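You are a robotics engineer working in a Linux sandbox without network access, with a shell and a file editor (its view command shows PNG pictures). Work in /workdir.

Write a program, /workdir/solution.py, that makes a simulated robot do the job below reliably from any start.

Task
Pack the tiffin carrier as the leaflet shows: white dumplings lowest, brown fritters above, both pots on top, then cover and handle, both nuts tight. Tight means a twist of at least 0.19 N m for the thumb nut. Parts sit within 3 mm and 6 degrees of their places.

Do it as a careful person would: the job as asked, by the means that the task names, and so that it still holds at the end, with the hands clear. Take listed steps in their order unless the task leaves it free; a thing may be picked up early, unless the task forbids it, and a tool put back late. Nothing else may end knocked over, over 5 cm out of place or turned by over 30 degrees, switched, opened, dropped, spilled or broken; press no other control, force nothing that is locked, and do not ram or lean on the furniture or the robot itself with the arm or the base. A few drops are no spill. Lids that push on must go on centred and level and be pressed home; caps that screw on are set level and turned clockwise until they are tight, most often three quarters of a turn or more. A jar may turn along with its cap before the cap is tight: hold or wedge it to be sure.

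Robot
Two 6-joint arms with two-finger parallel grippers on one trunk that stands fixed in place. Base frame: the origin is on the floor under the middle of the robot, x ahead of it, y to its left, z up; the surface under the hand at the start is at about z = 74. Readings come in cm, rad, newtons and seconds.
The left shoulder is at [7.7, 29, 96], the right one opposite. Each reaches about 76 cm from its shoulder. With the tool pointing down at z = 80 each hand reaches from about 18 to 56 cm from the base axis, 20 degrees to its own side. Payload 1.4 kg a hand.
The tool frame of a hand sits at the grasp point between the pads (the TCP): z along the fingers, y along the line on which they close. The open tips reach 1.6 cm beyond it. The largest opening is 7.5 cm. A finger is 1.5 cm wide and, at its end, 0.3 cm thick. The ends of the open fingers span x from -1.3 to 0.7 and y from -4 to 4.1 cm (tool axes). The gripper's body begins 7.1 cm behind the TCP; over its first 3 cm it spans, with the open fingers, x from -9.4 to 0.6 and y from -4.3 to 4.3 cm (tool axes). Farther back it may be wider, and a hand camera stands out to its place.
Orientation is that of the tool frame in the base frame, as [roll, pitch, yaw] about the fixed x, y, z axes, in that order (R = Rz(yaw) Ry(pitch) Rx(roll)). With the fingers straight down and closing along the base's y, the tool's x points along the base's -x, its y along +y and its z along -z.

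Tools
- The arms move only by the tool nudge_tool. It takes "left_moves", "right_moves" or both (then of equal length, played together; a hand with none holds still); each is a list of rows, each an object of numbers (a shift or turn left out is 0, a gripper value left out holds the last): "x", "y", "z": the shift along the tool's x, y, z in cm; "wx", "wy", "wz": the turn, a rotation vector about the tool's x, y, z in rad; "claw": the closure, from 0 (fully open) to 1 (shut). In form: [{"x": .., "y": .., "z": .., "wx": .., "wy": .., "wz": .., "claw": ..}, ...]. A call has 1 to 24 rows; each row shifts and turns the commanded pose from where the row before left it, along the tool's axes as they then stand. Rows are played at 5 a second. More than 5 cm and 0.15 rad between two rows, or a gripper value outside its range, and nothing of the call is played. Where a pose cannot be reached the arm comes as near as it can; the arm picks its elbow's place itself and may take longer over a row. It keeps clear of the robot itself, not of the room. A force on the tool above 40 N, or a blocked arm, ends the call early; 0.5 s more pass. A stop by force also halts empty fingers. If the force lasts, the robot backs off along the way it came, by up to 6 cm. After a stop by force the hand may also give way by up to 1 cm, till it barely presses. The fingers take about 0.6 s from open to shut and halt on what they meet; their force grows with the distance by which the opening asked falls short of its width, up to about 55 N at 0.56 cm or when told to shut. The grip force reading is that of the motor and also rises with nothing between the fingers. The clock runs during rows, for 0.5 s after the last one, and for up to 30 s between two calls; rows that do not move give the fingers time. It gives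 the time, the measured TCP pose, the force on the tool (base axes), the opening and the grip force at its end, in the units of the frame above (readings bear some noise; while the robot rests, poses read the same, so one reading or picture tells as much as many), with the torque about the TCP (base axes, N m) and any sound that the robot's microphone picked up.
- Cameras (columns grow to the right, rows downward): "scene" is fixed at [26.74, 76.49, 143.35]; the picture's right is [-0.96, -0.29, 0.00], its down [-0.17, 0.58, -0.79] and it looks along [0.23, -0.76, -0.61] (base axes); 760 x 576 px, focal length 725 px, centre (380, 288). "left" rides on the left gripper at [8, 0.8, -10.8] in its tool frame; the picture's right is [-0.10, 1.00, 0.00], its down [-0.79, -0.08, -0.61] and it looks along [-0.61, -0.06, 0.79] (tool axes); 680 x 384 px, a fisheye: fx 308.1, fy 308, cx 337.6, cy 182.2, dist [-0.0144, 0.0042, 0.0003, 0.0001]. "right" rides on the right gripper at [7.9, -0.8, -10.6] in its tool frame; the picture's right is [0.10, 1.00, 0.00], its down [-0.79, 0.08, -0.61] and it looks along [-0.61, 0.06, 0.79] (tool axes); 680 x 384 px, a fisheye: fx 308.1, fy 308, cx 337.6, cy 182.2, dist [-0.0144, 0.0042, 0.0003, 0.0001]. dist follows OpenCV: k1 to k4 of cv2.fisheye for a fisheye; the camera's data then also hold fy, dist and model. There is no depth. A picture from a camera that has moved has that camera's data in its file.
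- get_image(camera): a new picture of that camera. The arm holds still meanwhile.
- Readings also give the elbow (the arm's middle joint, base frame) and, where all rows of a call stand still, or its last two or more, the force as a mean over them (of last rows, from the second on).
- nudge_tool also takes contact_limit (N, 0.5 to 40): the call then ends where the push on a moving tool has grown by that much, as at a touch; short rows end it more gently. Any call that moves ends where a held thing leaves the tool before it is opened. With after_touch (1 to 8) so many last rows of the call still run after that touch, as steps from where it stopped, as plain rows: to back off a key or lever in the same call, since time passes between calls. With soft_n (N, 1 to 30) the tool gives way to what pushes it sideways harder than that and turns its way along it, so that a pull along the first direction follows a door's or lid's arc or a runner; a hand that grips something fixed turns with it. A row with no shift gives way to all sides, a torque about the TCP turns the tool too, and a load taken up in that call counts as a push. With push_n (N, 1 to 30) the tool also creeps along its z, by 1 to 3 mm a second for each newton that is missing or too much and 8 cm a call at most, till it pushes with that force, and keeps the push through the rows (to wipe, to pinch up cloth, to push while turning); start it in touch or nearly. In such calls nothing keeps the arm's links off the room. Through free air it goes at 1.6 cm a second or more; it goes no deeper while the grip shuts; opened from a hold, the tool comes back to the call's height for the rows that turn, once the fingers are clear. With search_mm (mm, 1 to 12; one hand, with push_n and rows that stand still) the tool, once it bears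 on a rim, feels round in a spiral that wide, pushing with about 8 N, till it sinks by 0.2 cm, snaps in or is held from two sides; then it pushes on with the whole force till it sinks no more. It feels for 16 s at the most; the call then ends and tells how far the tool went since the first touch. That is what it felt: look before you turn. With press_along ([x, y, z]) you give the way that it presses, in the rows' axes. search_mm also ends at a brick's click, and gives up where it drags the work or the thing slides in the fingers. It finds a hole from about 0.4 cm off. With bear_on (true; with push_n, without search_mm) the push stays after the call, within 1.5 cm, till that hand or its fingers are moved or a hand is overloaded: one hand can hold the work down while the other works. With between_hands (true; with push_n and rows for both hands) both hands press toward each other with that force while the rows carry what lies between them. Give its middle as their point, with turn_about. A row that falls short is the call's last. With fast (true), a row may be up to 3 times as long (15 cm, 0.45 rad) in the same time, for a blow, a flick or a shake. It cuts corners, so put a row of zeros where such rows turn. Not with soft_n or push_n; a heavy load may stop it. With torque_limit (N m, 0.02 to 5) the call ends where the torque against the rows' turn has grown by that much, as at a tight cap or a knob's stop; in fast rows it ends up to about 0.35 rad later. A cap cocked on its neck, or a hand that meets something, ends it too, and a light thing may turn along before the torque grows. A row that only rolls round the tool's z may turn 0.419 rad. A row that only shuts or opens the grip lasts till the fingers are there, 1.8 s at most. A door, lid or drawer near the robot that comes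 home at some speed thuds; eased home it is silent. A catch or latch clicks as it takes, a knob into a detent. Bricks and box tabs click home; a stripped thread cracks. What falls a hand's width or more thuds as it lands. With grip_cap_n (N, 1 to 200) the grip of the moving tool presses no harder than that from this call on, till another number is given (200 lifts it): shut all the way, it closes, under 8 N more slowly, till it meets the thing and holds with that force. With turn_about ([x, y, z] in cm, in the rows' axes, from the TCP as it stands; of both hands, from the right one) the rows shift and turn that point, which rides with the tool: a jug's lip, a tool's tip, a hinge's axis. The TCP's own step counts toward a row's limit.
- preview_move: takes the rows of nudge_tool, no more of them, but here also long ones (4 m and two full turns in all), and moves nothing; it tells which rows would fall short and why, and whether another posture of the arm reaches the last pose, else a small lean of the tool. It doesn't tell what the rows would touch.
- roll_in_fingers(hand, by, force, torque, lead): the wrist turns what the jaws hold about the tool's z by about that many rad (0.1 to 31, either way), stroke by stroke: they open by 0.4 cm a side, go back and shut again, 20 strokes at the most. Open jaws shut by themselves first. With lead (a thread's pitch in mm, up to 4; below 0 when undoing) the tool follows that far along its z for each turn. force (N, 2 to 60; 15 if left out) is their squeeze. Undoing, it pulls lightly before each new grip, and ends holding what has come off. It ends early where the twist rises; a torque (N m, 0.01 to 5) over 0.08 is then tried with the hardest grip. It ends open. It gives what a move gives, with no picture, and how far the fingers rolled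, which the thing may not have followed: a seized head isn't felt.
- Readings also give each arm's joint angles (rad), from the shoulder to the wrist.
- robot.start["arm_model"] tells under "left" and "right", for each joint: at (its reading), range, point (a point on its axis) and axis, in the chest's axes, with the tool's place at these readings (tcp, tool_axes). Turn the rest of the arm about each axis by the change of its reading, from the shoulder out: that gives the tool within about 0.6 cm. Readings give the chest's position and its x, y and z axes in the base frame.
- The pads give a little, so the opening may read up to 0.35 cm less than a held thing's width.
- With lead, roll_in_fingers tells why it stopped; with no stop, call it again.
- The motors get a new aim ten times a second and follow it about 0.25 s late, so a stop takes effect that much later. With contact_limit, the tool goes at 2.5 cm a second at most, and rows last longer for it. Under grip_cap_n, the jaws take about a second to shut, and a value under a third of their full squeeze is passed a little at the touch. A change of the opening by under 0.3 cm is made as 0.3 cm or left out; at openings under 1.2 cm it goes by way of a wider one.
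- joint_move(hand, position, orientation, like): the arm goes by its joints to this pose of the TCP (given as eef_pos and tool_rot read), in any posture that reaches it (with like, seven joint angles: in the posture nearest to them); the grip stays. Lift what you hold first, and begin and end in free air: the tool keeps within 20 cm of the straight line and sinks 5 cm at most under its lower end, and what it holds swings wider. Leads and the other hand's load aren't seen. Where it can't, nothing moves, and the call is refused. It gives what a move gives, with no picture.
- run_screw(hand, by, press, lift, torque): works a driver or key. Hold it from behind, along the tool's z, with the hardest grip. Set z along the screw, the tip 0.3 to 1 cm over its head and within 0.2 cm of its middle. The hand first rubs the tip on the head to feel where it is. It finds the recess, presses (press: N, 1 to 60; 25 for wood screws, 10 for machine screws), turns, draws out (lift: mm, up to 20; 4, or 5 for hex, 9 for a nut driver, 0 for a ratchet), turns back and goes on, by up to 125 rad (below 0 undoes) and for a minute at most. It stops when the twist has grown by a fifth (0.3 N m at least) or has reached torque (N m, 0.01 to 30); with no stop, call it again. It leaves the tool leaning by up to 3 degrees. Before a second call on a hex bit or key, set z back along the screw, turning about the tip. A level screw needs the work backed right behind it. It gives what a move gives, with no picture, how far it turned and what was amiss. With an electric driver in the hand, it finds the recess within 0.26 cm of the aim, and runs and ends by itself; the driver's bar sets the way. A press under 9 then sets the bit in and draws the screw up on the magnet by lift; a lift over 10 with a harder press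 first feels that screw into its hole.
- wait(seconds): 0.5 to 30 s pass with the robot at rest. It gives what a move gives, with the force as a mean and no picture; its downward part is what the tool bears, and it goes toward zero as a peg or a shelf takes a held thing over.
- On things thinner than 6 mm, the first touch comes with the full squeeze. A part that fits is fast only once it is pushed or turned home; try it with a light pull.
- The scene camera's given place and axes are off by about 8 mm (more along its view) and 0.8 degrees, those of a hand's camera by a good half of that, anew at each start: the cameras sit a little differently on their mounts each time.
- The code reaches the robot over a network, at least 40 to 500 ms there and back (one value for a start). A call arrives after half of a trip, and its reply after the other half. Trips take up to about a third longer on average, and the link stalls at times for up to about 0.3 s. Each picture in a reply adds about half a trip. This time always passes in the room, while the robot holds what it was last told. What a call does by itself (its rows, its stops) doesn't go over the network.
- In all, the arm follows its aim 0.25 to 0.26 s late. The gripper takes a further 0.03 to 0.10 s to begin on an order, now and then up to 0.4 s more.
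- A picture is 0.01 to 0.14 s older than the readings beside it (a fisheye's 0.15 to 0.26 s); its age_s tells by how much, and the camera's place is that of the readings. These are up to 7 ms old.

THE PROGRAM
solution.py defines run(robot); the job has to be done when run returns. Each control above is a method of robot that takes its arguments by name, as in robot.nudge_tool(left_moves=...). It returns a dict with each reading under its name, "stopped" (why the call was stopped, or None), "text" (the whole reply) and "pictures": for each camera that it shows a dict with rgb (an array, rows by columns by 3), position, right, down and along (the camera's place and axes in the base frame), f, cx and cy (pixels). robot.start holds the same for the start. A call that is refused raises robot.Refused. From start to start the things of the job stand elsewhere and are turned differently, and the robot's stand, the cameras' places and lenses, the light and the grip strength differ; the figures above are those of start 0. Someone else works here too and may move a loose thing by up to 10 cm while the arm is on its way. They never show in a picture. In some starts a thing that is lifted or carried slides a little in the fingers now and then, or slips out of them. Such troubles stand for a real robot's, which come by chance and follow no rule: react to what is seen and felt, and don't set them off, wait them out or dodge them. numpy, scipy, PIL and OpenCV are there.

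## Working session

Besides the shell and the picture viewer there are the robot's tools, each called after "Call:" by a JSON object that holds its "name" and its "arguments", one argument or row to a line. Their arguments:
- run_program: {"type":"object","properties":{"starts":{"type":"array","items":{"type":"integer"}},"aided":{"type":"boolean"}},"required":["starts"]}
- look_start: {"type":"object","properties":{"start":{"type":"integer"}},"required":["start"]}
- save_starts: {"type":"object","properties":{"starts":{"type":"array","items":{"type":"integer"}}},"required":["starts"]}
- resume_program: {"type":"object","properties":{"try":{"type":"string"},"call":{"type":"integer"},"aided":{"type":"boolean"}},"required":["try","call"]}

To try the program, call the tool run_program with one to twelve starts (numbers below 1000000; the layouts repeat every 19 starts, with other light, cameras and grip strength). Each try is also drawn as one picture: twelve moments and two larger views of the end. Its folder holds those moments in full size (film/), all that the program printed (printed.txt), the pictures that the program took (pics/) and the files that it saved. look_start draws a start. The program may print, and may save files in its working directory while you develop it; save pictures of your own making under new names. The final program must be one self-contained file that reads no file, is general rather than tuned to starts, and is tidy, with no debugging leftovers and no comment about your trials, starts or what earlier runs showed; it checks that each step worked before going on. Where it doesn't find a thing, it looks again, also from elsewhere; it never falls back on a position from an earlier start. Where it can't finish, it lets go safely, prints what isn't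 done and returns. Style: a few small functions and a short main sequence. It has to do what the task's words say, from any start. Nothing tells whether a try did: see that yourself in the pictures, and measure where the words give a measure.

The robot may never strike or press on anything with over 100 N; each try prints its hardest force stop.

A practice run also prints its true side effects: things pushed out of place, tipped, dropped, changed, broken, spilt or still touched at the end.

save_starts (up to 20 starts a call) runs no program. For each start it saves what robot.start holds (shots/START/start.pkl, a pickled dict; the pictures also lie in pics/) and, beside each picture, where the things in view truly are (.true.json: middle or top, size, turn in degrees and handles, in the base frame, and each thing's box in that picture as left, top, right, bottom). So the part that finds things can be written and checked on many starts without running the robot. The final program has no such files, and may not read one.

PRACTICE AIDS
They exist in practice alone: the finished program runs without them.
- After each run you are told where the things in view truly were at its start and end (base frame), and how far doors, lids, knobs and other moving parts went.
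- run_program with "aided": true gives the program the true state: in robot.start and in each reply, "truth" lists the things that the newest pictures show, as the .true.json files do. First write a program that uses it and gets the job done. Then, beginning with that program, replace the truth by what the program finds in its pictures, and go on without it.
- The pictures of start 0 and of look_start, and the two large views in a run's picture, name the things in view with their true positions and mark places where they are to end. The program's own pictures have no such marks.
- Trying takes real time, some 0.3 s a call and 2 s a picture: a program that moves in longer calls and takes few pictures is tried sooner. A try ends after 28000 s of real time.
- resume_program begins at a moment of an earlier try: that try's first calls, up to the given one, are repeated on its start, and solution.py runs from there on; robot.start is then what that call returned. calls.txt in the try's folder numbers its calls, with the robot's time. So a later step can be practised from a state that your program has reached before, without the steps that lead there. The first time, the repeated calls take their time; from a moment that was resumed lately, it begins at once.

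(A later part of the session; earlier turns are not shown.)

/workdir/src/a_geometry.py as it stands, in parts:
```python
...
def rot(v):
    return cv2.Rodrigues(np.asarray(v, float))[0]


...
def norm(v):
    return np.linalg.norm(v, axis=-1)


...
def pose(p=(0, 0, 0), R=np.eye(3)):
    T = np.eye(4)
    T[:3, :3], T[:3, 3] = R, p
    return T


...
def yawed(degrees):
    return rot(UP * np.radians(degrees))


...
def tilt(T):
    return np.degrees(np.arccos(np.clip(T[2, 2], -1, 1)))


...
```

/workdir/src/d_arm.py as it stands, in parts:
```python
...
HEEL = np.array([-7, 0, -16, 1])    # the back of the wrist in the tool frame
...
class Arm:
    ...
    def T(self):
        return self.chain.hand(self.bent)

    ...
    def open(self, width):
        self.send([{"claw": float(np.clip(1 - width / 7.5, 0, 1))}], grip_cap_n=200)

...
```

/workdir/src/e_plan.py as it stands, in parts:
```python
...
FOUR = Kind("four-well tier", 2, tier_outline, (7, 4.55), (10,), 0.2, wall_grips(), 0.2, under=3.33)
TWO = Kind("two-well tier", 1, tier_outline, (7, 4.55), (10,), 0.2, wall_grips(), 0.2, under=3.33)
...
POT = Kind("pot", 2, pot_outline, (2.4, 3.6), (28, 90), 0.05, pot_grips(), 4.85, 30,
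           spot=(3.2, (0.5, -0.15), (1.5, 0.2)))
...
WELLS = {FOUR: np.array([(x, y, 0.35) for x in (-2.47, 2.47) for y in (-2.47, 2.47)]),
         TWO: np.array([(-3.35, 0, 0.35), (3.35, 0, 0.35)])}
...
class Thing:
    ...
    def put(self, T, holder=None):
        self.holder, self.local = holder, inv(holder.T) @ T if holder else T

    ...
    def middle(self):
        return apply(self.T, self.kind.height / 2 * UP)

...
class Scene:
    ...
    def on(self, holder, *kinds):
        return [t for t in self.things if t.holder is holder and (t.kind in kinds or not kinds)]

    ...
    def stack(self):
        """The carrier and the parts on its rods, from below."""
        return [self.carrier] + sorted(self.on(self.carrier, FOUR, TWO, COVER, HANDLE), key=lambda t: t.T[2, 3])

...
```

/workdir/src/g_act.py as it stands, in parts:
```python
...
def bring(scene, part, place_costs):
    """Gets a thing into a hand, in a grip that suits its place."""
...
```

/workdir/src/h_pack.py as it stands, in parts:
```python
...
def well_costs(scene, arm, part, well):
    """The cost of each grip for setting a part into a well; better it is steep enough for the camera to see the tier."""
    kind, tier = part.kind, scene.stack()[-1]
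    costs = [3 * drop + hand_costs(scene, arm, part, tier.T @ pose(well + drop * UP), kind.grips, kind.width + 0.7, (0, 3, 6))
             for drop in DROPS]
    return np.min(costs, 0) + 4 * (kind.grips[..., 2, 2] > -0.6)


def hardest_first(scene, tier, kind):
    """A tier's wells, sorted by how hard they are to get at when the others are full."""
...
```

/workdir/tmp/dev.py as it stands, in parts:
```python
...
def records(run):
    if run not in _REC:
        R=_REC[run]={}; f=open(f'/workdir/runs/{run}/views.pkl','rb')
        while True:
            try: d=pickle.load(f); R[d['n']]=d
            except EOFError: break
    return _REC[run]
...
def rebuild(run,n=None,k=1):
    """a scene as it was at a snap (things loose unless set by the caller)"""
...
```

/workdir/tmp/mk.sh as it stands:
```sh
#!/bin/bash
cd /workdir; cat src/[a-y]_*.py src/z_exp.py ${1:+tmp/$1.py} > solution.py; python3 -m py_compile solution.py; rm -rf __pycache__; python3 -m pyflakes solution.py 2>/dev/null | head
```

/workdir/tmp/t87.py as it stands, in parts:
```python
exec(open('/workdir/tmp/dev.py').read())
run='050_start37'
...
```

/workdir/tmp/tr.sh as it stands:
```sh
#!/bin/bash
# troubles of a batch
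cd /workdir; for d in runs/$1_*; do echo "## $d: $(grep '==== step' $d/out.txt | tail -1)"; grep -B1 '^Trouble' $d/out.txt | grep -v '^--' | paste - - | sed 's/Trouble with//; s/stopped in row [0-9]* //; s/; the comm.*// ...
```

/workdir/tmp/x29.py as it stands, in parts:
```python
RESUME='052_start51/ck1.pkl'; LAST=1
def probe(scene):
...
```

```bash
cd /workdir; cat > tmp/t90.py <<'EOF'
exec(open('/workdir/tmp/dev.py').read())
run='052_start38'
R=records(run); n=max(i for i in R if i<=905); print(n,[(k,T[:3,3],round(tilt(T))) for k,T in R[n]['things'] if k=='pot'])
sc=rebuild(run,n,6)
st=[t for t in sc.things if t.kind in (FOUR,TWO)]
for t in st: t.put(t.T,sc.carrier)
tier=sc.stack()[-1]
for t in sc.things:
    if t.kind is POT and norm(t.middle[:2]-tier.middle[:2])<7: t.put(t.T,tier)
def examine(*a): pass
def pick(scene,arm,part,grip):
    H=part.T@grip; print('pick',arm.side,H[:3,3],H[:3,2],(H@HEEL)[:3]); part.holder=None; part.grip=grip; part.arm=arm; return True
def set_down(scene,part,places): print('set',places[0][:3,3],tilt(places[0])); part.put(places[0])
t0=time.time(); wells=hardest_first(sc,tier,POT); print('hardest',time.time()-t0)
for p in sc.on(None,POT):
    t0=time.time()
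    try: bring(sc,p,lambda arm,part: well_costs(sc,arm,part,wells[1] if sc.on(tier,POT) and norm(sc.on(tier,POT)[0].local[:3,3]-wells[0])<1 else wells[0]))
    except Trouble as e: print('T',e)
    print(time.time()-t0)
for run in ('052_start38','052_start51','052_start33','052_start32'):
    sc=rebuild(run,None,6); tier=sc.stack()[-1]; wells=hardest_first(sc,tier,POT)
    for p,w in zip(sc.on(None,POT),wells):
        t0=time.time(); print(run,round(tilt(p.T)))
        try: bring(sc,p,lambda arm,part: well_costs(sc,arm,part,w))
        except Trouble as e: print('T',e)
        print(time.time()-t0)
EOF
python3 tmp/t90.py
```

```text
905 [('pot', array([ 64.36, -13.93,  84.34]), 0)]
   wells [1.39 1.9 ]
hardest 2.2031846046447754
   wells [1.46 2.  ]
052_start38 1
  bring pot [67.78  9.13 74.96] right 8.5 [ 7 16] [0.6 8.7] [1.9 2. ] meet inf
   shift left 3.1 (np.int64(69), np.int64(13)) [43.  -6.  74.8] 0 0
pick left [67.17  9.31 78.83] [ 0.75 -0.21 -0.62] [59.32 11.51 94.27]
set [43.  -6.  74.8] 0.0
  bring pot [43.  -6.  74.8] right 2.5 [ 3 13] [0.2 8.7] [0.1 2. ] meet inf
pick right [42.35 -6.17 78.66] [ 0.76  0.2  -0.62] [34.34 -8.32 94.02]
1.54866623878479
052_start38 24
  bring pot [57.11  5.98 74.75] right 2.0 [ 0 13] [0.5 9.9] [0.5 1.5] meet inf
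pick right [56.59  4.42 78.3 ] [ 0.76  0.26 -0.59] [48.89 -1.88 92.65]
1.2173542976379395Traceback (most recent call last):
  File "/workdir/tmp/t90.py", line 21, in <module>
    sc=rebuild(run,None,6); tier=sc.stack()[-1]; wells=hardest_first(sc,tier,POT)
  File "<string>", line 93, in rebuild
  File "<string>", line 90, in ck
FileNotFoundError: [Errno 2] No such file or directory: '/workdir/runs/052_start51/ck6.pkl'
```

```bash
cd /workdir; ls -d runs/052*; grep -n "pot" runs/052_start38/out.txt | cut -c1-200 | sed -n 1,60p
```

```text
runs/052_start38
runs/052_start40
runs/052_start41
runs/052_start44
runs/052_start46
runs/052_start47
runs/052_start48
runs/052_start49
runs/052_start50
runs/052_start51
runs/052_start54
runs/052_start56
31:   seen pot [67.75  9.  ] 0.98 [67.78  9.13 74.96] 1 0.91
32:   seen pot [57.  5.] 0.92 [57.11  5.98 74.75] 24 0.86
38:things [('carri', [64.2, -10.5, 74.0], 0), ('fritt', [38.6, -18.5, 74.7], 0), ('fritt', [38.6, 1.3, 74.7], 0), ('fritt', [41.2, -12.9, 74.7], 0), ('fritt', [41.2, -6.5, 74.7], 0), ('dumpl', [47.5, 
274:  bring pot [57.11  5.98 74.75] right 2.5 [ 0 13] [0.5 8.7] [0.5 2. ] meet inf
276:   refit pot [57.19  6.05 74.78] by [ 0.08  0.07  0.   -0.08 -0.61 -0.  ] 0.84
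278:   hold pot 4.79 [57.12  5.85 77.9 ] 22.2 by [ 0.14 -0.06  0.03 -1.09 -1.34 -0.  ] 0.72
282:Trouble with the pots: stopped in row 4 (right hand): the held thing left the tool; the commanded pose is now the measured one.
293:   seen pot [67.75  9.25] 0.97 [67.9   8.94 74.73] 2 0.79
294:   seen pot [56.5  -1.25] 0.31 [56.96  2.55 76.1 ] 86 0.64
301:  bring pot [56.96  2.55 76.1 ] left inf [0 0] [inf 8.4] [inf 1.9] meet inf
303:Trouble with the pots: the pot is out of reach.
315:   seen pot [67.5   9.25] 0.93 [67.81  8.83 74.75] 6 0.59
316:   seen pot [56.75 -1.5 ] 0.35 [57.01  2.4  76.29] 87 0.55
325:  bring pot [67.81  8.83 74.75] left inf [0 0] [0.6 8.5] [inf 1.9] meet inf
328:   refit pot [67.81  9.24 74.9 ] by [-0.01  0.4   0.18  3.99 -2.91  0.  ] 0.86
330:   hold pot 4.79 [67.42  9.44 78.12] 2.7 by [-0.13  0.09  0.23 -0.74 -2.86 -0.01] 0.82
332:   hold pot 4.79 [42.9  -5.66 77.59] 0.5 by [-0.02  0.01  0.01 -0.03 -0.34  0.  ] 0.76
333:  bring pot [43.07 -6.2  75.08] right 2.3 [13 13] [0.2 8.5] [0.1 1.9] meet inf
335:   refit pot [43.16 -6.3  74.65] by [ 0.1  -0.09 -0.43  0.2   0.54  0.  ] 0.8
337:   hold pot 4.76 [42.96 -6.17 78.17] 0.4 by [ 0.07  0.19 -0.04  0.64 -0.5   0.  ] 0.71
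340:   hold pot 4.76 [ 64.05 -13.7   90.35] 1.4 by [-0.02 -0.12  0.02 -1.03  0.6   0.  ] 0.71
352:   examine pot [56.96  2.61 76.3 ] 89 -80 0.62
353:  bring pot [56.96  2.61 76.3 ] left inf [0 0] [inf 9.9] [inf 1.4] meet inf
355:Trouble with the pots: the pot is out of reach.
365:   seen pot [56.75 -0.75] 0.27 [56.89  2.58 76.3 ] 88 0.69
366:   seen pot [ 76.75 -11.25] 0.12 [75.07 -8.56 76.68] 90 0.4
367:   seen pot [ 80.5  -11.75] 0.12 [ 82.22 -15.4   77.11] 84 0.51
368:   seen pot [77.25 -3.75] 0.12 [78.74 -4.7  74.61] 45 0.43
377:  bring pot [56.89  2.58 76.3 ] left inf [0 0] [inf 9.8] [inf 1.4] meet inf
379:Trouble with the pots: the pot is out of reach.
389:   seen pot [56.75 -1.5 ] 0.32 [57.02  2.5  76.12] 88 0.61
390:   seen pot [76.5  -5.75] 0.16 [80.48 -8.7  76.64] 89 0.38
391:   seen pot [73.   -5.25] 0.14 [71.86 -5.17 75.8 ] 30 0.33
392:   seen pot [76.5  -2.25] 0.09 [79.34 -5.33 76.48] 86 0.36
400:  bring pot [57.02  2.5  76.12] left inf [0 0] [inf 9.9] [inf 1.4] meet inf
402:Trouble with the pots: the pot is out of reach.
412:   seen pot [56.75 -1.25] 0.32 [56.87  2.53 76.38] 89 0.68
413:   seen pot [76. -6.] 0.16 [75.99 -5.56 75.5 ] 4 0.35
414:   seen pot [72.75 -5.  ] 0.11 [72.4  -4.22 75.49] 21 0.33
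415:   seen pot [77.   -2.75] 0.11 [79.22 -5.39 76.38] 85 0.38
424:  bring pot [56.87  2.53 76.38] left inf [0 0] [inf 9.8] [inf 1.4] meet inf
426:Trouble with the pots: the pot is out of reach.
438:   seen pot [56.75 -1.5 ] 0.35 [57.    2.47 76.16] 88 0.56
439:   seen pot [73.25 -5.75] 0.17 [77.75 -6.08 78.  ] 99 0.35
440:   seen pot [ 79.75 -12.  ] 0.16 [79.32 -8.33 76.5 ] 87 0.39
441:   seen pot [77.   -4.75] 0.16 [76.43 -5.65 76.14] 31 0.43
455:   examine pot [57.11  2.55 76.2 ] 89 -80 0.58
456:  bring pot [57.11  2.55 76.2 ] left inf [0 0] [inf 9.9] [inf 1.4] meet inf
458:Trouble with the pots: the pot is out of reach.
468:   seen pot [56.75 -0.75] 0.28 [56.81  2.54 76.51] 89 0.65
469:   seen pot [ 77.25 -11.25] 0.13 [75.17 -8.42 76.81] 91 0.42
470:   seen pot [ 80.75 -11.75] 0.12 [ 82.35 -15.24  77.15] 84 0.47
471:   seen pot [77.5  -3.75] 0.12 [75.98 -3.87 77.21] 90 0.41
480:  bring pot [56.81  2.54 76.51] left inf [0 0] [inf 9.8] [inf 1.4] meet inf
482:Trouble with the pots: the pot is out of reach.
483:Not done: the pots, the cover, the handle, the first nut, the second nut, tightening the nuts.
```

```bash
cd /workdir; cat > tmp/t90.py <<'EOF'
exec(open('/workdir/tmp/dev.py').read())
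run='052_start38'
def examine(*a): pass
def pick(scene,arm,part,grip):
    H=part.T@grip; print('pick',arm.side,H[:3,3],H[:3,2],(H@HEEL)[:3]); part.holder=None; part.grip=grip; part.arm=arm; return True
def set_down(scene,part,places): print('set',places[0][:3,3],tilt(places[0])); part.put(places[0])
for hd in (-80,-30,20,90,150,200):
    sc=rebuild(run,None,6); tier=sc.stack()[-1]; wells=WELLS[TWO]
    a,b=sc.on(None,POT); a.put(tier.T@pose(wells[0]),tier)
    b.put(pose([56.96,2.55,77.1],yawed(hd)@rot([0,np.pi/2,0])))
    if hd==-80: b.put(pose([56.96,2.55,76.3],yawed(hd)@rot([0,np.pi/2*89/90,0])))
    t0=time.time(); print('-----',hd)
    try: bring(sc,b,lambda arm,part: well_costs(sc,arm,part,wells[1]))
    except Trouble as e: print('T',e)
    print(time.time()-t0)
EOF
python3 tmp/t90.py
```

```text
----- -80
  bring pot [56.96  2.55 76.3 ] left inf [0 0] [1.9 8.7] [1.9 2. ] meet inf
   shift left 5.7 (np.int64(4), np.int64(39)) [40.81 -8.94 77.2 ] 90 -60
pick left [57.09 -0.06 77.23] [ 0.38 -0.51 -0.77] [50.71  2.3  93.32]
set [40.81 -8.94 77.2 ] 90.0
  bring pot [40.81 -8.94 77.2 ] right 2.7 [ 3 13] [1.6 8.7] [0.7 2. ] meet inf
pick right [ 42.59 -12.37  77.85] [-0.13  0.64 -0.76] [ 48.41 -26.75  85.86]
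1.4009723663330078
----- -30
  bring pot [56.96  2.55 77.1 ] left inf [0 0] [1.9 8.7] [2.1 2. ] meet inf
   shift left 5.8 (np.int64(71), np.int64(40)) [40.81 -8.94 77.2 ] 90 -60
pick left [59.15  1.38 77.97] [ 0.55 -0.39 -0.74] [55.1   5.38 94.48]
set [40.81 -8.94 77.2 ] 90.0
  bring pot [40.81 -8.94 77.2 ] right 2.7 [ 3 13] [1.6 8.7] [0.7 2. ] meet inf
pick right [ 42.59 -12.37  77.85] [-0.13  0.64 -0.76] [ 48.41 -26.75  85.86]
1.4996578693389893
----- 20
  bring pot [56.96  2.55 77.1 ] left inf [0 0] [1.6 8.7] [2. 2.] meet inf
   shift left 5.5 (np.int64(65), np.int64(38)) [40.81 -8.94 77.2 ] 90 -60
pick left [59.34  4.02 77.91] [ 0.59 -0.33 -0.74] [55.24 13.18 92.2 ]
set [40.81 -8.94 77.2 ] 90.0
  bring pot [40.81 -8.94 77.2 ] right 2.7 [ 3 13] [1.6 8.7] [0.7 2. ] meet inf
pick right [ 42.59 -12.37  77.85] [-0.13  0.64 -0.76] [ 48.41 -26.75  85.86]
1.5447051525115967
----- 90
  bring pot [56.96  2.55 77.1 ] left 10.4 [66 19] [0.6 8.7] [1.5 2. ] meet inf
   shift left 3.8 (np.int64(31), np.int64(34)) [42.  22.  75.2] 0 0
pick left [56.61  6.13 77.86] [ 0.29 -0.72 -0.63] [49.78 12.78 92.5 ]
set [42.  22.  75.2] 0.0
  bring pot [42.  22.  75.2] right 2.4 [10 13] [0.1 8.7] [0.4 2. ] meet inf
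pick right [41.57 21.49 79.06] [ 0.51  0.6  -0.62] [36.23 15.13 94.42]
1.1398444175720215
----- 150
  bring pot [56.96  2.55 77.1 ] right 4.3 [70 13] [0.4 8.7] [0.7 2. ] meet inf
pick right [53.56  4.38 77.76] [ 0.6  -0.19 -0.78] [39.53 10.81 85.93]
1.5698442459106445
----- 200
  bring pot [56.96  2.55 77.1 ] left inf [0 0] [0.4 8.7] [0.3 2. ] meet inf
   shift left 3.6 (np.int64(39), np.int64(34)) [42.  22.  75.2] 0 0
pick left [53.52  1.53 77.91] [ 0.74  0.08 -0.67] [45.85  3.18 93.51]
set [42.  22.  75.2] 0.0
  bring pot [42.  22.  75.2] right 2.4 [10 13] [0.1 8.7] [0.4 2. ] meet inf
pick right [41.57 21.49 79.06] [ 0.51  0.6  -0.62] [36.23 15.13 94.42]
1.1677708625793457
```

```bash
cd /workdir; bash tmp/mk.sh; rm -rf old/src062; cp -r src old/src062
```

```text
(no output)
```

Call:
{"name": "run_program", "arguments": {
  "starts": [57,58,61,62,64,68,69,70,71,72,74,75],
  "aided": true
}}

```text
start 57: the program ran to its end; ended at 2934 s after 1621 calls; force stops 0; side effects: none; picture: runs/062_start57/film.png
truly, at the start (base frame, cm): tiffin carrier middle [65.3, -10.2, 82.5], turned -83.0 degrees; four-well tier middle [70.2, 28.3, 77.4], turned -128.0 degrees; rice dumpling middle [50.7, 2.0, 76.4], turned 171.0 degrees; rice dumpling middle [48.7, -6.4, 76.4], turned -90.0 degrees; rice dumpling middle [51.7, -13.1, 76.4], turned 3.0 degrees; rice dumpling middle [48.7, -19.2, 76.4], turned -90.0 degrees; four-well tier middle [46.2, 24.5, 77.5], turned -86.0 degrees; unniyappam fritter middle [39.7, 1.5, 76.4], turned 55.0 degrees; unniyappam fritter middle [42.3, -6.4, 76.4], turned -90.0 degrees; unniyappam fritter middle [42.3, -12.8, 76.4], turned -90.0 degrees; unniyappam fritter middle [39.7, -18.2, 76.4], turned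 85.0 degrees; two-well tier middle [67.1, -50.5, 77.5], turned -131.0 degrees; chutney pot middle [68.8, 9.4, 77.0], turned -74.0 degrees; chutney pot middle [58.3, 5.4, 76.5], turned -28.0 degrees; carrier cover middle [42.8, -45.3, 76.4], turned 105.0 degrees; carrying handle middle [60.1, -30.3, 78.0], turned 0.0 degrees
truly, at the end (base frame, cm): tiffin carrier middle [65.2, -10.6, 82.5], turned -86.0 degrees; four-well tier middle [65.2, -10.6, 81.7], turned 95.0 degrees; four-well tier middle [65.1, -10.6, 77.1], turned 94.0 degrees; two-well tier middle [65.3, -10.6, 86.3], turned -86.0 degrees; carrier cover middle [65.2, -10.6, 89.8], turned 94.0 degrees; carrying handle middle [65.2, -10.7, 92.2], turned 94.0 degrees; thumb nut middle [64.6, -2.2, 90.7], turned -17.0 degrees; thumb nut middle [65.8, -19.0, 90.7], turned -107.0 degrees; handle board middle [55.0, -41.4, 74.6], turned -90.0 degrees
0 troubles; The carrier is packed.

start 58: the program ran to its end; ended at 2584 s after 1661 calls; force stops 0; side effects: none; picture: runs/062_start58/film.png
truly, at the start (base frame, cm): tiffin carrier middle [63.5, -18.2, 82.5], turned -73.0 degrees; four-well tier middle [65.8, 28.8, 77.5], turned 106.0 degrees; rice dumpling middle [49.0, -4.6, 76.4], turned -93.0 degrees; rice dumpling middle [48.7, -11.0, 76.4], turned -93.0 degrees; rice dumpling middle [48.3, -17.3, 76.4], turned -93.0 degrees; rice dumpling middle [46.9, -24.7, 76.4], turned 148.0 degrees; four-well tier middle [44.5, 30.3, 77.5], turned 99.0 degrees; unniyappam fritter middle [40.4, -4.9, 76.4], turned 90.0 degrees; unniyappam fritter middle [42.3, -10.6, 76.4], turned -93.0 degrees; unniyappam fritter middle [41.9, -17.0, 76.4], turned -93.0 degrees; unniyappam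 fritter middle [41.5, -23.4, 76.4], turned -93.0 degrees; two-well tier middle [66.8, -52.1, 77.5], turned -170.0 degrees; chutney pot middle [70.8, 13.1, 77.0], turned 98.0 degrees; chutney pot middle [62.9, 9.9, 77.0], turned -26.0 degrees; carrier cover middle [42.4, -58.9, 76.4], turned -4.0 degrees; carrying handle middle [51.9, -34.6, 78.0], turned -4.0 degrees
truly, at the end (base frame, cm): tiffin carrier middle [62.9, -18.5, 82.5], turned -76.0 degrees; four-well tier middle [62.9, -18.6, 81.7], turned -76.0 degrees; four-well tier middle [63.0, -18.4, 77.1], turned -75.0 degrees; two-well tier middle [62.9, -18.5, 86.3], turned -75.0 degrees; carrier cover middle [63.0, -18.5, 89.8], turned 104.0 degrees; carrying handle middle [62.9, -18.4, 92.2], turned -76.0 degrees; thumb nut middle [60.9, -10.4, 90.7], turned -47.0 degrees; thumb nut middle [65.0, -26.7, 90.7], turned 156.0 degrees; handle board middle [52.8, -46.9, 74.6], turned -92.0 degrees; snack board middle [45.3, -13.9, 74.4], turned -93.0 degrees
2 troubles; The carrier is packed.

start 61: the program ran to its end; ended at 2313 s after 1475 calls; force stops 0; side effects: none; picture: runs/062_start61/film.png
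truly, at the start (base frame, cm): tiffin carrier middle [51.9, -15.1, 82.5], turned -83.0 degrees; four-well tier middle [54.8, 19.8, 77.5], turned -10.0 degrees; rice dumpling middle [38.7, -10.0, 76.4], turned -90.0 degrees; rice dumpling middle [38.7, -16.4, 76.4], turned -90.0 degrees; rice dumpling middle [38.7, -22.8, 76.4], turned -90.0 degrees; rice dumpling middle [38.7, -29.2, 76.4], turned -90.0 degrees; four-well tier middle [31.7, 25.3, 77.5], turned -118.0 degrees; unniyappam fritter middle [32.3, -10.0, 76.4], turned -90.0 degrees; unniyappam fritter middle [29.7, -19.9, 76.4], turned -149.0 degrees; unniyappam fritter middle [31.0, -26.6, 76.4], turned 164.0 degrees; unniyappam fritter middle [29.6, -33.6, 76.1], turned 131.0 degrees; two-well tier middle [55.9, -61.8, 77.5], turned -138.0 degrees; chutney pot middle [55.7, 0.2, 77.0], turned 124.0 degrees; chutney pot middle [45.7, 1.3, 77.0], turned -88.0 degrees; carrier cover middle [35.3, -53.7, 76.4], turned -91.0 degrees; carrying handle middle [48.8, -38.9, 78.0], turned -1.0 degrees
truly, at the end (base frame, cm): tiffin carrier middle [51.9, -15.3, 82.5], turned -84.0 degrees; four-well tier middle [51.8, -15.2, 81.7], turned -84.0 degrees; four-well tier middle [51.8, -15.2, 77.1], turned 96.0 degrees; two-well tier middle [51.8, -15.3, 86.3], turned -84.0 degrees; carrier cover middle [51.8, -15.2, 89.8], turned -84.0 degrees; carrying handle middle [51.9, -15.3, 92.2], turned 95.0 degrees; thumb nut middle [51.1, -6.9, 90.7], turned -126.0 degrees; thumb nut middle [52.7, -23.6, 90.7], turned -153.0 degrees; handle board middle [43.5, -50.0, 74.6], turned -91.0 degrees; snack board middle [35.5, -19.5, 74.4], turned -90.0 degrees; tier board middle [43.3, 12.4, 74.6], turned -88.0 degrees
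3 troubles; The carrier is packed.

start 62: the program ran to its end; ended at 2775 s after 1470 calls; force stops 0; side effects: none; picture: runs/062_start62/film.png
truly, at the start (base frame, cm): tiffin carrier middle [57.0, -10.7, 82.5], turned -90.0 degrees; four-well tier middle [63.5, 33.5, 77.5], turned 127.0 degrees; rice dumpling middle [45.0, 1.9, 76.4], turned -159.0 degrees; rice dumpling middle [44.1, -7.6, 76.4], turned -100.0 degrees; rice dumpling middle [42.8, -12.6, 76.4], turned -90.0 degrees; rice dumpling middle [42.8, -19.0, 76.4], turned -90.0 degrees; four-well tier middle [35.7, 32.1, 77.5], turned -67.0 degrees; unniyappam fritter middle [35.5, 1.1, 76.4], turned -85.0 degrees; unniyappam fritter middle [36.4, -6.2, 76.4], turned -90.0 degrees; unniyappam fritter middle [36.4, -12.6, 76.4], turned -90.0 degrees; unniyappam fritter middle [36.4, -19.0, 76.4], turned -90.0 degrees; two-well tier middle [61.3, -42.6, 77.5], turned -86.0 degrees; chutney pot middle [66.4, 10.4, 76.7], turned -164.0 degrees; chutney pot middle [46.1, 14.4, 77.0], turned -170.0 degrees; carrier cover middle [38.4, -44.6, 76.4], turned -145.0 degrees; carrying handle middle [55.6, -26.9, 78.0], turned -163.0 degrees
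truly, at the end (base frame, cm): tiffin carrier middle [56.8, -10.8, 82.5], turned -90.0 degrees; four-well tier middle [56.7, -10.9, 81.7], turned -90.0 degrees; four-well tier middle [56.6, -10.8, 77.1], turned 90.0 degrees; two-well tier middle [56.7, -10.9, 86.3], turned -90.0 degrees; carrier cover middle [56.7, -10.9, 89.8], turned -90.0 degrees; carrying handle middle [56.8, -10.9, 92.2], turned -90.0 degrees; thumb nut middle [56.8, -2.4, 90.7], turned 51.0 degrees; thumb nut middle [56.7, -19.2, 90.7], turned -9.0 degrees; handle board middle [50.2, -39.5, 74.6], turned -90.0 degrees; tier board middle [49.5, 22.5, 74.6], turned -88.0 degrees
1 troubles; The carrier is packed.

start 64: the program ran to its end; ended at 2285 s after 1583 calls; force stops 0; side effects: none; picture: runs/062_start64/film.png
truly, at the start (base frame, cm): tiffin carrier middle [52.0, -12.8, 82.5], turned -92.0 degrees; four-well tier middle [55.6, 33.7, 77.5], turned -76.0 degrees; rice dumpling middle [38.0, 0.5, 76.4], turned -122.0 degrees; rice dumpling middle [38.6, -4.9, 76.4], turned -90.0 degrees; rice dumpling middle [38.6, -11.3, 76.4], turned -90.0 degrees; rice dumpling middle [38.6, -17.7, 76.4], turned -90.0 degrees; four-well tier middle [36.9, 25.2, 77.5], turned -89.0 degrees; unniyappam fritter middle [32.3, 1.5, 76.4], turned -90.0 degrees; unniyappam fritter middle [32.2, -4.9, 76.4], turned -90.0 degrees; unniyappam fritter middle [32.2, -11.3, 76.4], turned -90.0 degrees; unniyappam fritter middle [29.5, -17.9, 76.4], turned -127.0 degrees; two-well tier middle [59.2, -49.2, 77.5], turned 14.0 degrees; chutney pot middle [58.7, 15.3, 77.0], turned 141.0 degrees; chutney pot middle [50.9, 17.6, 77.0], turned -174.0 degrees; carrier cover middle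 [34.4, -43.5, 76.4], turned 2.0 degrees; carrying handle middle [49.3, -31.6, 78.0], turned 2.0 degrees
truly, at the end (base frame, cm): tiffin carrier middle [51.8, -13.0, 82.5], turned -94.0 degrees; four-well tier middle [51.7, -13.1, 81.7], turned -94.0 degrees; four-well tier middle [51.7, -13.1, 77.1], turned -94.0 degrees; two-well tier middle [51.8, -13.0, 86.3], turned 85.0 degrees; carrier cover middle [51.7, -13.0, 89.8], turned 85.0 degrees; carrying handle middle [51.8, -13.0, 92.2], turned 86.0 degrees; thumb nut middle [52.4, -4.6, 90.7], turned 151.0 degrees; thumb nut middle [51.1, -21.4, 90.7], turned 167.0 degrees; handle board middle [44.7, -43.0, 74.6], turned -88.0 degrees; tier board middle [45.1, 21.3, 74.6], turned -89.0 degrees
2 troubles; The carrier is packed.

start 68: the program ran to its end; ended at 2019 s after 1405 calls; force stops 0; side effects: none; picture: runs/062_start68/film.png
truly, at the start (base frame, cm): tiffin carrier middle [65.3, -15.4, 82.5], turned -89.0 degrees; four-well tier middle [69.0, 29.7, 77.5], turned -177.0 degrees; rice dumpling middle [48.5, -3.9, 76.4], turned -83.0 degrees; rice dumpling middle [51.8, -9.8, 76.4], turned -50.0 degrees; rice dumpling middle [49.9, -16.6, 76.4], turned -83.0 degrees; rice dumpling middle [50.6, -23.0, 76.4], turned -83.0 degrees; four-well tier middle [46.4, 29.3, 77.5], turned 105.0 degrees; unniyappam fritter middle [42.1, -4.6, 76.4], turned -83.0 degrees; unniyappam fritter middle [43.0, -12.0, 76.4], turned -3.0 degrees; unniyappam fritter middle [43.6, -17.3, 76.4], turned -83.0 degrees; unniyappam fritter middle [43.6, -26.4, 76.4], turned 76.0 degrees; two-well tier middle [70.9, -48.9, 77.4], turned -150.0 degrees; chutney pot middle [62.6, 12.1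, 77.0], turned 154.0 degrees; chutney pot middle [52.5, 6.1, 77.0], turned -59.0 degrees; carrier cover middle [43.6, -57.9, 76.4], turned -111.0 degrees; carrying handle middle [58.1, -35.2, 78.0], turned 6.0 degrees
truly, at the end (base frame, cm): tiffin carrier middle [65.2, -15.4, 82.5], turned -90.0 degrees; four-well tier middle [65.2, -15.4, 81.7], turned 91.0 degrees; four-well tier middle [65.1, -15.4, 77.1], turned -90.0 degrees; two-well tier middle [65.1, -15.5, 86.3], turned -90.0 degrees; chutney pot middle [65.1, -12.0, 86.2], turned 150.0 degrees; chutney pot middle [65.1, -18.8, 86.2], turned -123.0 degrees; carrier cover middle [43.6, -57.9, 76.4], turned -111.0 degrees; carrying handle middle [58.1, -35.2, 78.0], turned 6.0 degrees; thumb nut middle [40.5, 4.9, 75.1], turned 108.0 degrees; thumb nut middle [70.4, 9.8, 76.0], turned -152.0 degrees; handle board middle [54.4, -46.9, 74.6], turned -84.0 degrees
10 troubles; Not done: the cover, the handle, the first nut, the second nut, tightening the nuts.

start 69: the program ran to its end; ended at 2526 s after 1554 calls; force stops 0; side effects: none; picture: runs/062_start69/film.png
truly, at the start (base frame, cm): tiffin carrier middle [65.0, -13.0, 82.5], turned -87.0 degrees; four-well tier middle [70.5, 24.6, 77.5], turned 169.0 degrees; rice dumpling middle [49.2, -6.2, 76.4], turned -85.0 degrees; rice dumpling middle [49.8, -12.6, 76.4], turned -85.0 degrees; rice dumpling middle [50.4, -18.9, 76.4], turned -85.0 degrees; rice dumpling middle [50.9, -25.3, 76.4], turned -85.0 degrees; four-well tier middle [42.7, 26.7, 77.5], turned -129.0 degrees; unniyappam fritter middle [39.6, 3.1, 75.6], turned 125.0 degrees; unniyappam fritter middle [43.4, -13.1, 76.4], turned -85.0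 degrees; unniyappam fritter middle [44.0, -19.5, 76.4], turned -85.0 degrees; unniyappam fritter middle [37.0, -27.6, 75.7], turned 23.0 degrees; two-well tier middle [70.8, -52.3, 77.5], turned 43.0 degrees; chutney pot middle [64.1, 6.8, 77.0], turned 123.0 degrees; chutney pot middle [56.5, 8.6, 77.0], turned -92.0 degrees; carrier cover middle [43.6, -53.9, 76.4], turned 35.0 degrees; carrying handle middle [54.7, -35.3, 78.0], turned 174.0 degrees
truly, at the end (base frame, cm): tiffin carrier middle [65.8, -12.2, 82.5], turned -92.0 degrees; four-well tier middle [65.7, -12.2, 81.7], turned 88.0 degrees; four-well tier middle [65.7, -12.2, 77.1], turned 88.0 degrees; two-well tier middle [65.8, -12.2, 86.3], turned 88.0 degrees; carrier cover middle [65.9, -12.1, 89.8], turned 88.0 degrees; carrying handle middle [65.9, -12.3, 92.2], turned -92.0 degrees; thumb nut middle [66.1, -3.8, 90.7], turned 94.0 degrees; thumb nut middle [65.5, -20.6, 90.7], turned 156.0 degrees; handle board middle [55.3, -49.1, 74.6], turned -85.0 degrees; snack board middle [46.9, -16.0, 74.4], turned -85.0 degrees
1 troubles; The carrier is packed.

start 70: the program ran to its end; ended at 1995 s after 1389 calls; force stops 0; side effects: none; picture: runs/062_start70/film.png
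truly, at the start (base frame, cm): tiffin carrier middle [54.5, -7.7, 82.5], turned -90.0 degrees; four-well tier middle [58.1, 31.0, 77.5], turned -50.0 degrees; rice dumpling middle [38.9, 7.4, 76.4], turned 12.0 degrees; rice dumpling middle [39.5, 1.9, 76.4], turned 163.0 degrees; rice dumpling middle [38.4, -8.6, 76.4], turned -21.0 degrees; rice dumpling middle [38.7, -14.2, 76.4], turned -90.0 degrees; four-well tier middle [38.1, 31.0, 77.5], turned -93.0 degrees; unniyappam fritter middle [31.2, 5.1, 76.4], turned 92.0 degrees; unniyappam fritter middle [32.3, -1.4, 76.4], turned -90.0 degrees; unniyappam fritter middle [29.3, -8.1, 76.4], turned 123.0 degrees; unniyappam fritter middle [31.1, -14.4, 76.4], turned 165.0 degrees; two-well tier middle [54.0, -43.2, 77.5], turned -82.0 degrees; chutney pot middle [60.9, 9.6, 76.5], turned -91.0 degrees; chutney pot middle [33.1, 17.9, 77.0], turned -96.0 degrees; carrier cover middle [33.5, -37.9, 76.4], turned 179.0 degrees; carrying handle middle [49.7, -24.2, 78.0], turned -3.0 degrees
truly, at the end (base frame, cm): tiffin carrier middle [54.5, -7.9, 82.5], turned -90.0 degrees; four-well tier middle [54.5, -7.9, 81.7], turned -90.0 degrees; four-well tier middle [54.5, -7.9, 77.1], turned -90.0 degrees; two-well tier middle [54.5, -7.9, 86.3], turned -91.0 degrees; carrier cover middle [54.4, -7.9, 89.8], turned -90.0 degrees; carrying handle middle [54.5, -7.9, 92.2], turned 90.0 degrees; thumb nut middle [54.5, 0.5, 90.7], turned -58.0 degrees; thumb nut middle [54.5, -16.3, 90.7], turned 107.0 degrees; handle board middle [44.1, -35.1, 74.6], turned -93.0 degrees; tier board middle [46.1, 26.5, 74.6], turned -93.0 degrees
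1 troubles; The carrier is packed.

start 71: the program ran to its end; ended at 2079 s after 1339 calls; force stops 0; side effects: none; picture: runs/062_start71/film.png
truly, at the start (base frame, cm): tiffin carrier middle [53.2, -12.1, 82.5], turned -95.0 degrees; four-well tier middle [52.0, 30.8, 77.5], turned -92.0 degrees; rice dumpling middle [38.4, 5.7, 75.6], turned 44.0 degrees; rice dumpling middle [39.5, -9.1, 76.4], turned -81.0 degrees; rice dumpling middle [37.8, -16.3, 76.4], turned -91.0 degrees; rice dumpling middle [39.5, -22.6, 76.4], turned -6.0 degrees; four-well tier middle [36.0, 27.3, 77.5], turned -93.0 degrees; unniyappam fritter middle [31.6, -2.3, 76.4], turned -61.0 degrees; unniyappam fritter middle [31.5, -9.9, 76.4], turned -91.0 degrees; unniyappam fritter middle [31.4, -16.3, 76.4], turned -91.0 degrees; unniyappam fritter middle [31.3, -22.7, 76.4], turned -91.0 degrees; two-well tier middle [60.6, -52.1, 77.3], turned -20.0 degrees; chutney pot middle [54.8, 8.7, 77.0], turned -165.0 degrees; chutney pot middle [43.6, 7.1, 76.6], turned 1.0 degrees; carrier cover middle [31.9, -51.8, 76.4], turned 127.0 degrees; carrying handle middle [49.5, -32.4, 78.0], turned -2.0 degrees
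truly, at the end (base frame, cm): tiffin carrier middle [53.3, -12.3, 82.5], turned -97.0 degrees; four-well tier middle [53.3, -12.3, 81.7], turned -96.0 degrees; four-well tier middle [53.3, -12.4, 77.1], turned -97.0 degrees; two-well tier middle [53.3, -12.4, 86.3], turned 83.0 degrees; carrier cover middle [53.2, -12.4, 89.8], turned -97.0 degrees; carrying handle middle [53.3, -12.4, 92.2], turned 83.0 degrees; thumb nut middle [52.3, -20.6, 90.7], turned -9.0 degrees; thumb nut middle [54.3, -3.9, 90.7], turned 170.0 degrees; handle board middle [44.2, -43.4, 74.6], turned -92.0 degrees; tier board middle [44.0, 22.9, 74.6], turned -93.0 degrees; snack board middle [34.6, -13.1, 74.4], turned -91.0 degrees
0 troubles; The carrier is packed.

start 72: the program ran to its end; ended at 2499 s after 1639 calls; force stops 1, the hardest at 40 N; side effects: none; picture: runs/062_start72/film.png
truly, at the start (base frame, cm): tiffin carrier middle [53.3, -11.2, 82.5], turned -105.0 degrees; four-well tier middle [59.1, 31.8, 77.5], turned -107.0 degrees; rice dumpling middle [38.7, 0.0, 76.4], turned -90.0 degrees; rice dumpling middle [38.7, -6.4, 76.4], turned -90.0 degrees; rice dumpling middle [37.7, -16.0, 76.4], turned 173.0 degrees; rice dumpling middle [36.2, -23.5, 76.3], turned 157.0 degrees; four-well tier middle [33.7, 31.4, 77.5], turned 40.0 degrees; unniyappam fritter middle [32.3, 0.0, 76.4], turned -90.0 degrees; unniyappam fritter middle [32.3, -6.4, 76.4], turned -90.0 degrees; unniyappam fritter middle [31.8, -14.1, 76.4], turned 112.0 degrees; unniyappam fritter middle [29.5, -23.5, 76.1], turned 134.0 degrees; two-well tier middle [55.3, -52.0, 77.5], turned -72.0 degrees; chutney pot middle [56.4, 6.8, 77.0], turned -72.0 degrees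; chutney pot middle [44.9, 10.1, 77.0], turned -95.0 degrees; carrier cover middle [37.0, -43.5, 76.4], turned -90.0 degrees; carrying handle middle [50.2, -28.3, 78.0], turned 0.0 degrees
truly, at the end (base frame, cm): tiffin carrier middle [53.3, -11.3, 82.5], turned -105.0 degrees; four-well tier middle [53.4, -11.4, 81.7], turned -105.0 degrees; four-well tier middle [53.1, -11.3, 77.1], turned 75.0 degrees; two-well tier middle [53.2, -11.4, 86.3], turned -105.0 degrees; carrier cover middle [53.3, -11.3, 89.8], turned -105.0 degrees; carrying handle middle [53.3, -11.3, 92.2], turned 75.0 degrees; thumb nut middle [55.4, -3.2, 90.7], turned -78.0 degrees; thumb nut middle [51.2, -19.5, 90.7], turned 173.0 degrees; handle board middle [45.2, -39.5, 74.6], turned -90.0 degrees; tier board middle [43.9, 21.4, 74.6], turned -95.0 degrees; snack board middle [35.5, -9.5, 74.4], turned -90.0 degrees
5 troubles; The carrier is packed.

start 74: the program ran to its end; ended at 2259 s after 1468 calls; force stops 0; side effects: none; picture: runs/062_start74/film.png
truly, at the start (base frame, cm): tiffin carrier middle [58.3, -1.8, 82.5], turned -87.0 degrees; four-well tier middle [63.0, 30.9, 77.5], turned -180.0 degrees; rice dumpling middle [45.2, 12.1, 75.6], turned 119.0 degrees; rice dumpling middle [42.7, -3.1, 76.4], turned -96.0 degrees; rice dumpling middle [42.0, -9.5, 76.4], turned -96.0 degrees; rice dumpling middle [40.0, -16.4, 76.4], turned -89.0 degrees; four-well tier middle [38.7, 39.5, 77.5], turned 44.0 degrees; unniyappam fritter middle [37.0, 4.0, 76.4], turned -96.0 degrees; unniyappam fritter middle [36.3, -2.4, 76.4], turned -96.0 degrees; unniyappam fritter middle [33.6, -7.7, 76.4], turned 19.0 degrees; unniyappam fritter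 middle [34.9, -15.1, 76.4], turned -96.0 degrees; two-well tier middle [60.2, -41.9, 77.5], turned 122.0 degrees; chutney pot middle [61.7, 14.3, 77.0], turned 50.0 degrees; chutney pot middle [52.8, 17.1, 77.0], turned -92.0 degrees; carrier cover middle [39.2, -40.3, 76.4], turned -91.0 degrees; carrying handle middle [52.8, -25.5, 78.0], turned -1.0 degrees
truly, at the end (base frame, cm): tiffin carrier middle [58.3, -2.1, 82.5], turned -88.0 degrees; four-well tier middle [58.4, -2.2, 81.7], turned 92.0 degrees; four-well tier middle [58.2, -2.1, 77.1], turned -88.0 degrees; two-well tier middle [58.2, -2.2, 86.3], turned 92.0 degrees; carrier cover middle [58.3, -2.1, 89.8], turned -88.0 degrees; carrying handle middle [58.2, -2.2, 92.2], turned 92.0 degrees; thumb nut middle [57.9, 6.3, 90.7], turned -177.0 degrees; thumb nut middle [58.6, -10.5, 90.7], turned -144.0 degrees; handle board middle [47.5, -36.5, 74.6], turned -91.0 degrees; tier board middle [51.2, 28.4, 74.6], turned -92.0 degrees
3 troubles; The carrier is packed.

start 75: the program ran to its end; ended at 2612 s after 1495 calls; force stops 0; side effects: none; picture: runs/062_start75/film.png
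truly, at the start (base frame, cm): tiffin carrier middle [54.4, -7.6, 82.5], turned -101.0 degrees; four-well tier middle [56.5, 33.7, 77.5], turned -92.0 degrees; rice dumpling middle [39.8, -2.9, 76.4], turned 34.0 degrees; rice dumpling middle [38.3, -8.5, 76.4], turned -84.0 degrees; rice dumpling middle [41.0, -14.0, 76.4], turned 176.0 degrees; rice dumpling middle [39.9, -23.2, 76.4], turned 72.0 degrees; four-well tier middle [35.4, 28.2, 77.5], turned 104.0 degrees; unniyappam fritter middle [28.9, 0.0, 76.4], turned -163.0 degrees; unniyappam fritter middle [31.9, -9.1, 76.4], turned -84.0 degrees; unniyappam fritter middle [32.6, -15.5, 76.4], turned -84.0 degrees; unniyappam fritter middle [31.1, -22.5, 76.4], turned -160.0 degrees; two-well tier middle [59.5, -50.1, 77.5], turned 177.0 degrees; chutney pot middle [38.0, 9.0, 77.0], turned -175.0 degrees; chutney pot middle [44.5, 10.0, 77.0], turned 88.0 degrees; carrier cover middle [31.9, -52.2, 76.4], turned 142.0 degrees; carrying handle middle [43.4, -35.6, 78.0], turned -170.0 degrees
truly, at the end (base frame, cm): tiffin carrier middle [54.3, -7.4, 82.5], turned -102.0 degrees; four-well tier middle [54.2, -7.3, 81.7], turned -102.0 degrees; four-well tier middle [54.3, -7.5, 77.1], turned 79.0 degrees; two-well tier middle [54.3, -7.5, 86.3], turned -102.0 degrees; carrier cover middle [54.2, -7.5, 89.8], turned -102.0 degrees; carrying handle middle [54.3, -7.5, 92.2], turned -101.0 degrees; thumb nut middle [52.6, -15.6, 90.7], turned -166.0 degrees; thumb nut middle [56.0, 0.8, 90.7], turned 80.0 degrees; handle board middle [44.2, -42.7, 74.6], turned -87.0 degrees; tier board middle [44.6, 21.7, 74.6], turned -88.0 degrees; snack board middle [35.4, -11.9, 74.4], turned -84.0 degrees
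2 troubles; The carrier is packed.
```

```bash
cd /workdir; bash tmp/tr.sh 062; cat tmp/t52.py tmp/t53.py
```

```text
## runs/062_start57: ==== step 12 done, call 1610 t 2915.4 cpu 110 wall 3421

## runs/062_start58: ==== step 12 done, call 1650 t 2570.1 cpu 154 wall 3339
  stack/bring/pick/line/play/send   the middle tier: (left hand): the held thing left the tool @363
  fill/bring/shift/pick/confirm/examine   the pots: the pot is not where it was. @811
## runs/062_start61: ==== step 12 done, call 1465 t 2300.0 cpu 180 wall 3010
  stack/bring/pick/check_hold   the middle tier: the four-well tier is not in the hand. @361
  TEXT   hand): the held thing left the tool @(left
  stack/bring/travel/go/play/send   the middle tier: (left hand): the held thing left the tool @442
## runs/062_start62: ==== step 12 done, call 1458 t 2755.3 cpu 121 wall 3385
  fill/bring/shift/pick/confirm/examine   the pots: the pot is not where it was. @735
## runs/062_start64: ==== step 12 done, call 1573 t 2272.9 cpu 199 wall 3003
  fill/bring/pick/check_hold   the dumplings: the dumpling is not in the hand. @293
  fill/bring/pick/line/play/send   the dumplings: (right hand): the held thing left the tool @372
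## runs/062_start68: ==== step 7 done, call 959 t 1332.4 cpu 160 wall 1764
  stack/bring/park/travel/go/play/send   the lowest tier: the left arm fell short. @154
  stack/thread   the top tier: the two-well tier has turned in the fingers. @724
  stack/bring   the cover: the cover is out of reach. @964,1024,1084,1148,1213,1277,1334,1395
## runs/062_start69: ==== step 12 done, call 1544 t 2511.3 cpu 104 wall 3342
  fasten/turn_nut   tightening the nuts: the fingers missed the nut. @1316
## runs/062_start70: ==== step 12 done, call 1379 t 1982.8 cpu 121 wall 2690
  stack/thread   the handle: the carrier is not where it was expected. @762
## runs/062_start71: ==== step 12 done, call 1328 t 2064.2 cpu 106 wall 2794

## runs/062_start72: ==== step 12 done, call 1629 t 2486.6 cpu 242 wall 3158
  fill/bring/pick/lower/line/play/send   the dumplings: (right hand): the force on the tool passed its limit at 40 N (the readings are from after the stop) @225
  fill/bring/pick/lower/line/play/send   the dumplings: (right hand): the arm was blocked (hand on something outside) @340
  fill/bring/pick   the dumplings: the fingers missed the dumpling. @425
  TEXT   so far: 2, the hardest at 40 N the dumplings: the right arm fell short. @stops
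  fill/bring/pick/lower/line/play/send   the dumplings: (right hand): the arm was blocked (hand on something outside) @555
## runs/062_start74: ==== step 12 done, call 1457 t 2244.3 cpu 123 wall 2951
  fill/bring/pick/check_hold   the pots: the pot is not in the hand. @656
  TEXT   hand): the held thing left the tool @(left
  fasten/turn_nut   tightening the nuts: the fingers missed the nut. @1278
## runs/062_start75: ==== step 12 done, call 1484 t 2594.7 cpu 114 wall 3135
  fasten/turn_nut/twist_once/line/play/send   tightening the nuts: (right hand): the held thing left the tool @1191,1336
exec(open('/workdir/tmp/dev.py').read())
import io,contextlib
D=[]
for run in sorted(glob.glob('runs/044_start*')):
    run=run.split('/')[1]
    for n,d in records(run).items():
        if d['tag']!='gaze': continue
        th=[(k,T) for k,T in d['things']]; C=th[0][1]
        tiers=[(k,T) for k,T in th if 'tier' in k and norm(T[:2,3]-C[:2,3])<1]
        if not tiers: continue
        k,T=max(tiers,key=lambda t:t[1][2,3]); v=view(run,n)
        tr=[t for t in d['truth'] if 'tier' in t['name'] and abs(t['centre'][2]-(T[2,3]+2.3))<.8 and norm(np.array(t['centre'][:2])-T[:2,3])<3]
        if not tr: print('no tier',run,n); continue
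        tr=tr[0]; seen=Thing(KINDS[k],T)
        with contextlib.redirect_stdout(io.StringIO()):
            try: refit(seen,[v],TIER_SPREAD)
            except Trouble: print('lost',file=sys.stderr); continue
        yaw=bearing(T[:3,0]); ty=yaw+wrap(tr['yaw']-yaw,180)
        inside=[(t['name'],(np.array(t['centre'])-tr['centre']+2.3*UP)@yawed(ty),t['tilt']) for t in d['truth'] if t['name'][:4] in('rice','unni','chut') and norm(np.array(t['centre'][:2])-tr['centre'][:2])<7 and t['centre'][2]>T[2,3]]
        kind=POT if k.startswith('two') else DUMPLING if T[2,3]<77 else FRITTER
        D.append((run,n,k,kind.name,seen.T,inside))
        W=WELLS[KINDS[k]]
        print(run,n,kind.name,[ (np.round(p[:2]-W[norm(W[:,:2]-p[:2]).argmin(),:2],2).tolist(),round(p[2],1)) for _,p,t in inside])
pickle.dump(D,open('tmp/gazes.pkl','wb'))
exec(open('/workdir/tmp/dev.py').read())
import io,contextlib,re
out=[]
for run in sorted(glob.glob('runs/044_start*')):
    run=run.split('/')[1]; L=open(f'runs/{run}/out.txt').read().split('\n'); R=records(run); N=sorted(R)
    for i,l in enumerate(L):
        if not l.startswith('   lowered'): continue
        n=[int(x.split()[1]) for x in L[:i] if x.startswith('snap')][-1]; drop=[x for x in L[:i] if x.startswith('   nest')][-1].split()[-1]
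        low=np.array(l.split('[')[1].split(']')[0].split(),float)
        d=R[n]; v=view(run,n); C=v.things[0].T
        tier=max([t for t in v.things if 'tier' in t.kind.name and norm(t.T[:2,3]-C[:2,3])<1],key=lambda t:t.T[2,3])
        part=min([t for t in v.things if not t.kind.lugged],key=lambda t:norm(t.middle-v.hand[:3,3]))
        with contextlib.redirect_stdout(io.StringIO()): refit(tier,[v],TIER_SPREAD,.3)
        def tr(d,near=None):
            tt=[t for t in d['truth'] if 'tier' in t['name'] and abs(t['centre'][2]-(tier.T[2,3]+2.3))<.8 and norm(np.array(t['centre'][:2])-tier.T[:2,3])<3][0]
            b=min([t for t in d['truth'] if t['name'][:4] in('rice','unni','chut')],key=lambda t:norm(np.array(t['centre'])-tt['centre']+2.3*UP-near))
            return np.array(b['centre'])-tt['centre']+2.3*UP,b,tt
        est=part.middle-tier.T[:3,3]
        try: t1,b,tt=tr(d,est); t2,b2,tt2=tr(R[N[N.index(n)+1]],est*[1,1,0]+2*UP)
        except Exception as e: continue
        h=bearing(v.hand[:3,2]); lean=180-tilt(v.hand); Y=yawed(h)
        W=WELLS[tier.kind]@tier.T[:3,:3].T; w=W[norm(W[:,:2]-est[:2]).argmin()]
        bring=[x for x in L[:i] if x.startswith('  bring')][-1]; src=np.array(bring.split('[')[1].split(']')[0].split(),float); re_=norm(src[:2]-C[:2,3])<7
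        e1=(t1-est)@Y; e2=(t2-w)@Y; lo=(tier.T[:3,:3]@low)@Y
        out.append((part.kind.name,re_,lean,*e1,*lo,*e2[:2]))
        print(run[9:],n,part.kind.name[:4],'re' if re_ else '  ',v.side[0],round(lean),drop,'hand err',e1,'lowered',lo,'final',e2[:2],'rest',(e2-e1-lo)[:2],'tilt',b['tilt'],b2['tilt'],'local',apply(inv(v.hand),part.middle))
for k in('dumpling','fritter','pot'):
  for r in(0,1):
    A=np.array([o[2:] for o in out if o[0]==k and o[1]==r])
    if len(A): print(k,r,len(A),A.mean(0),A.std(0))
```

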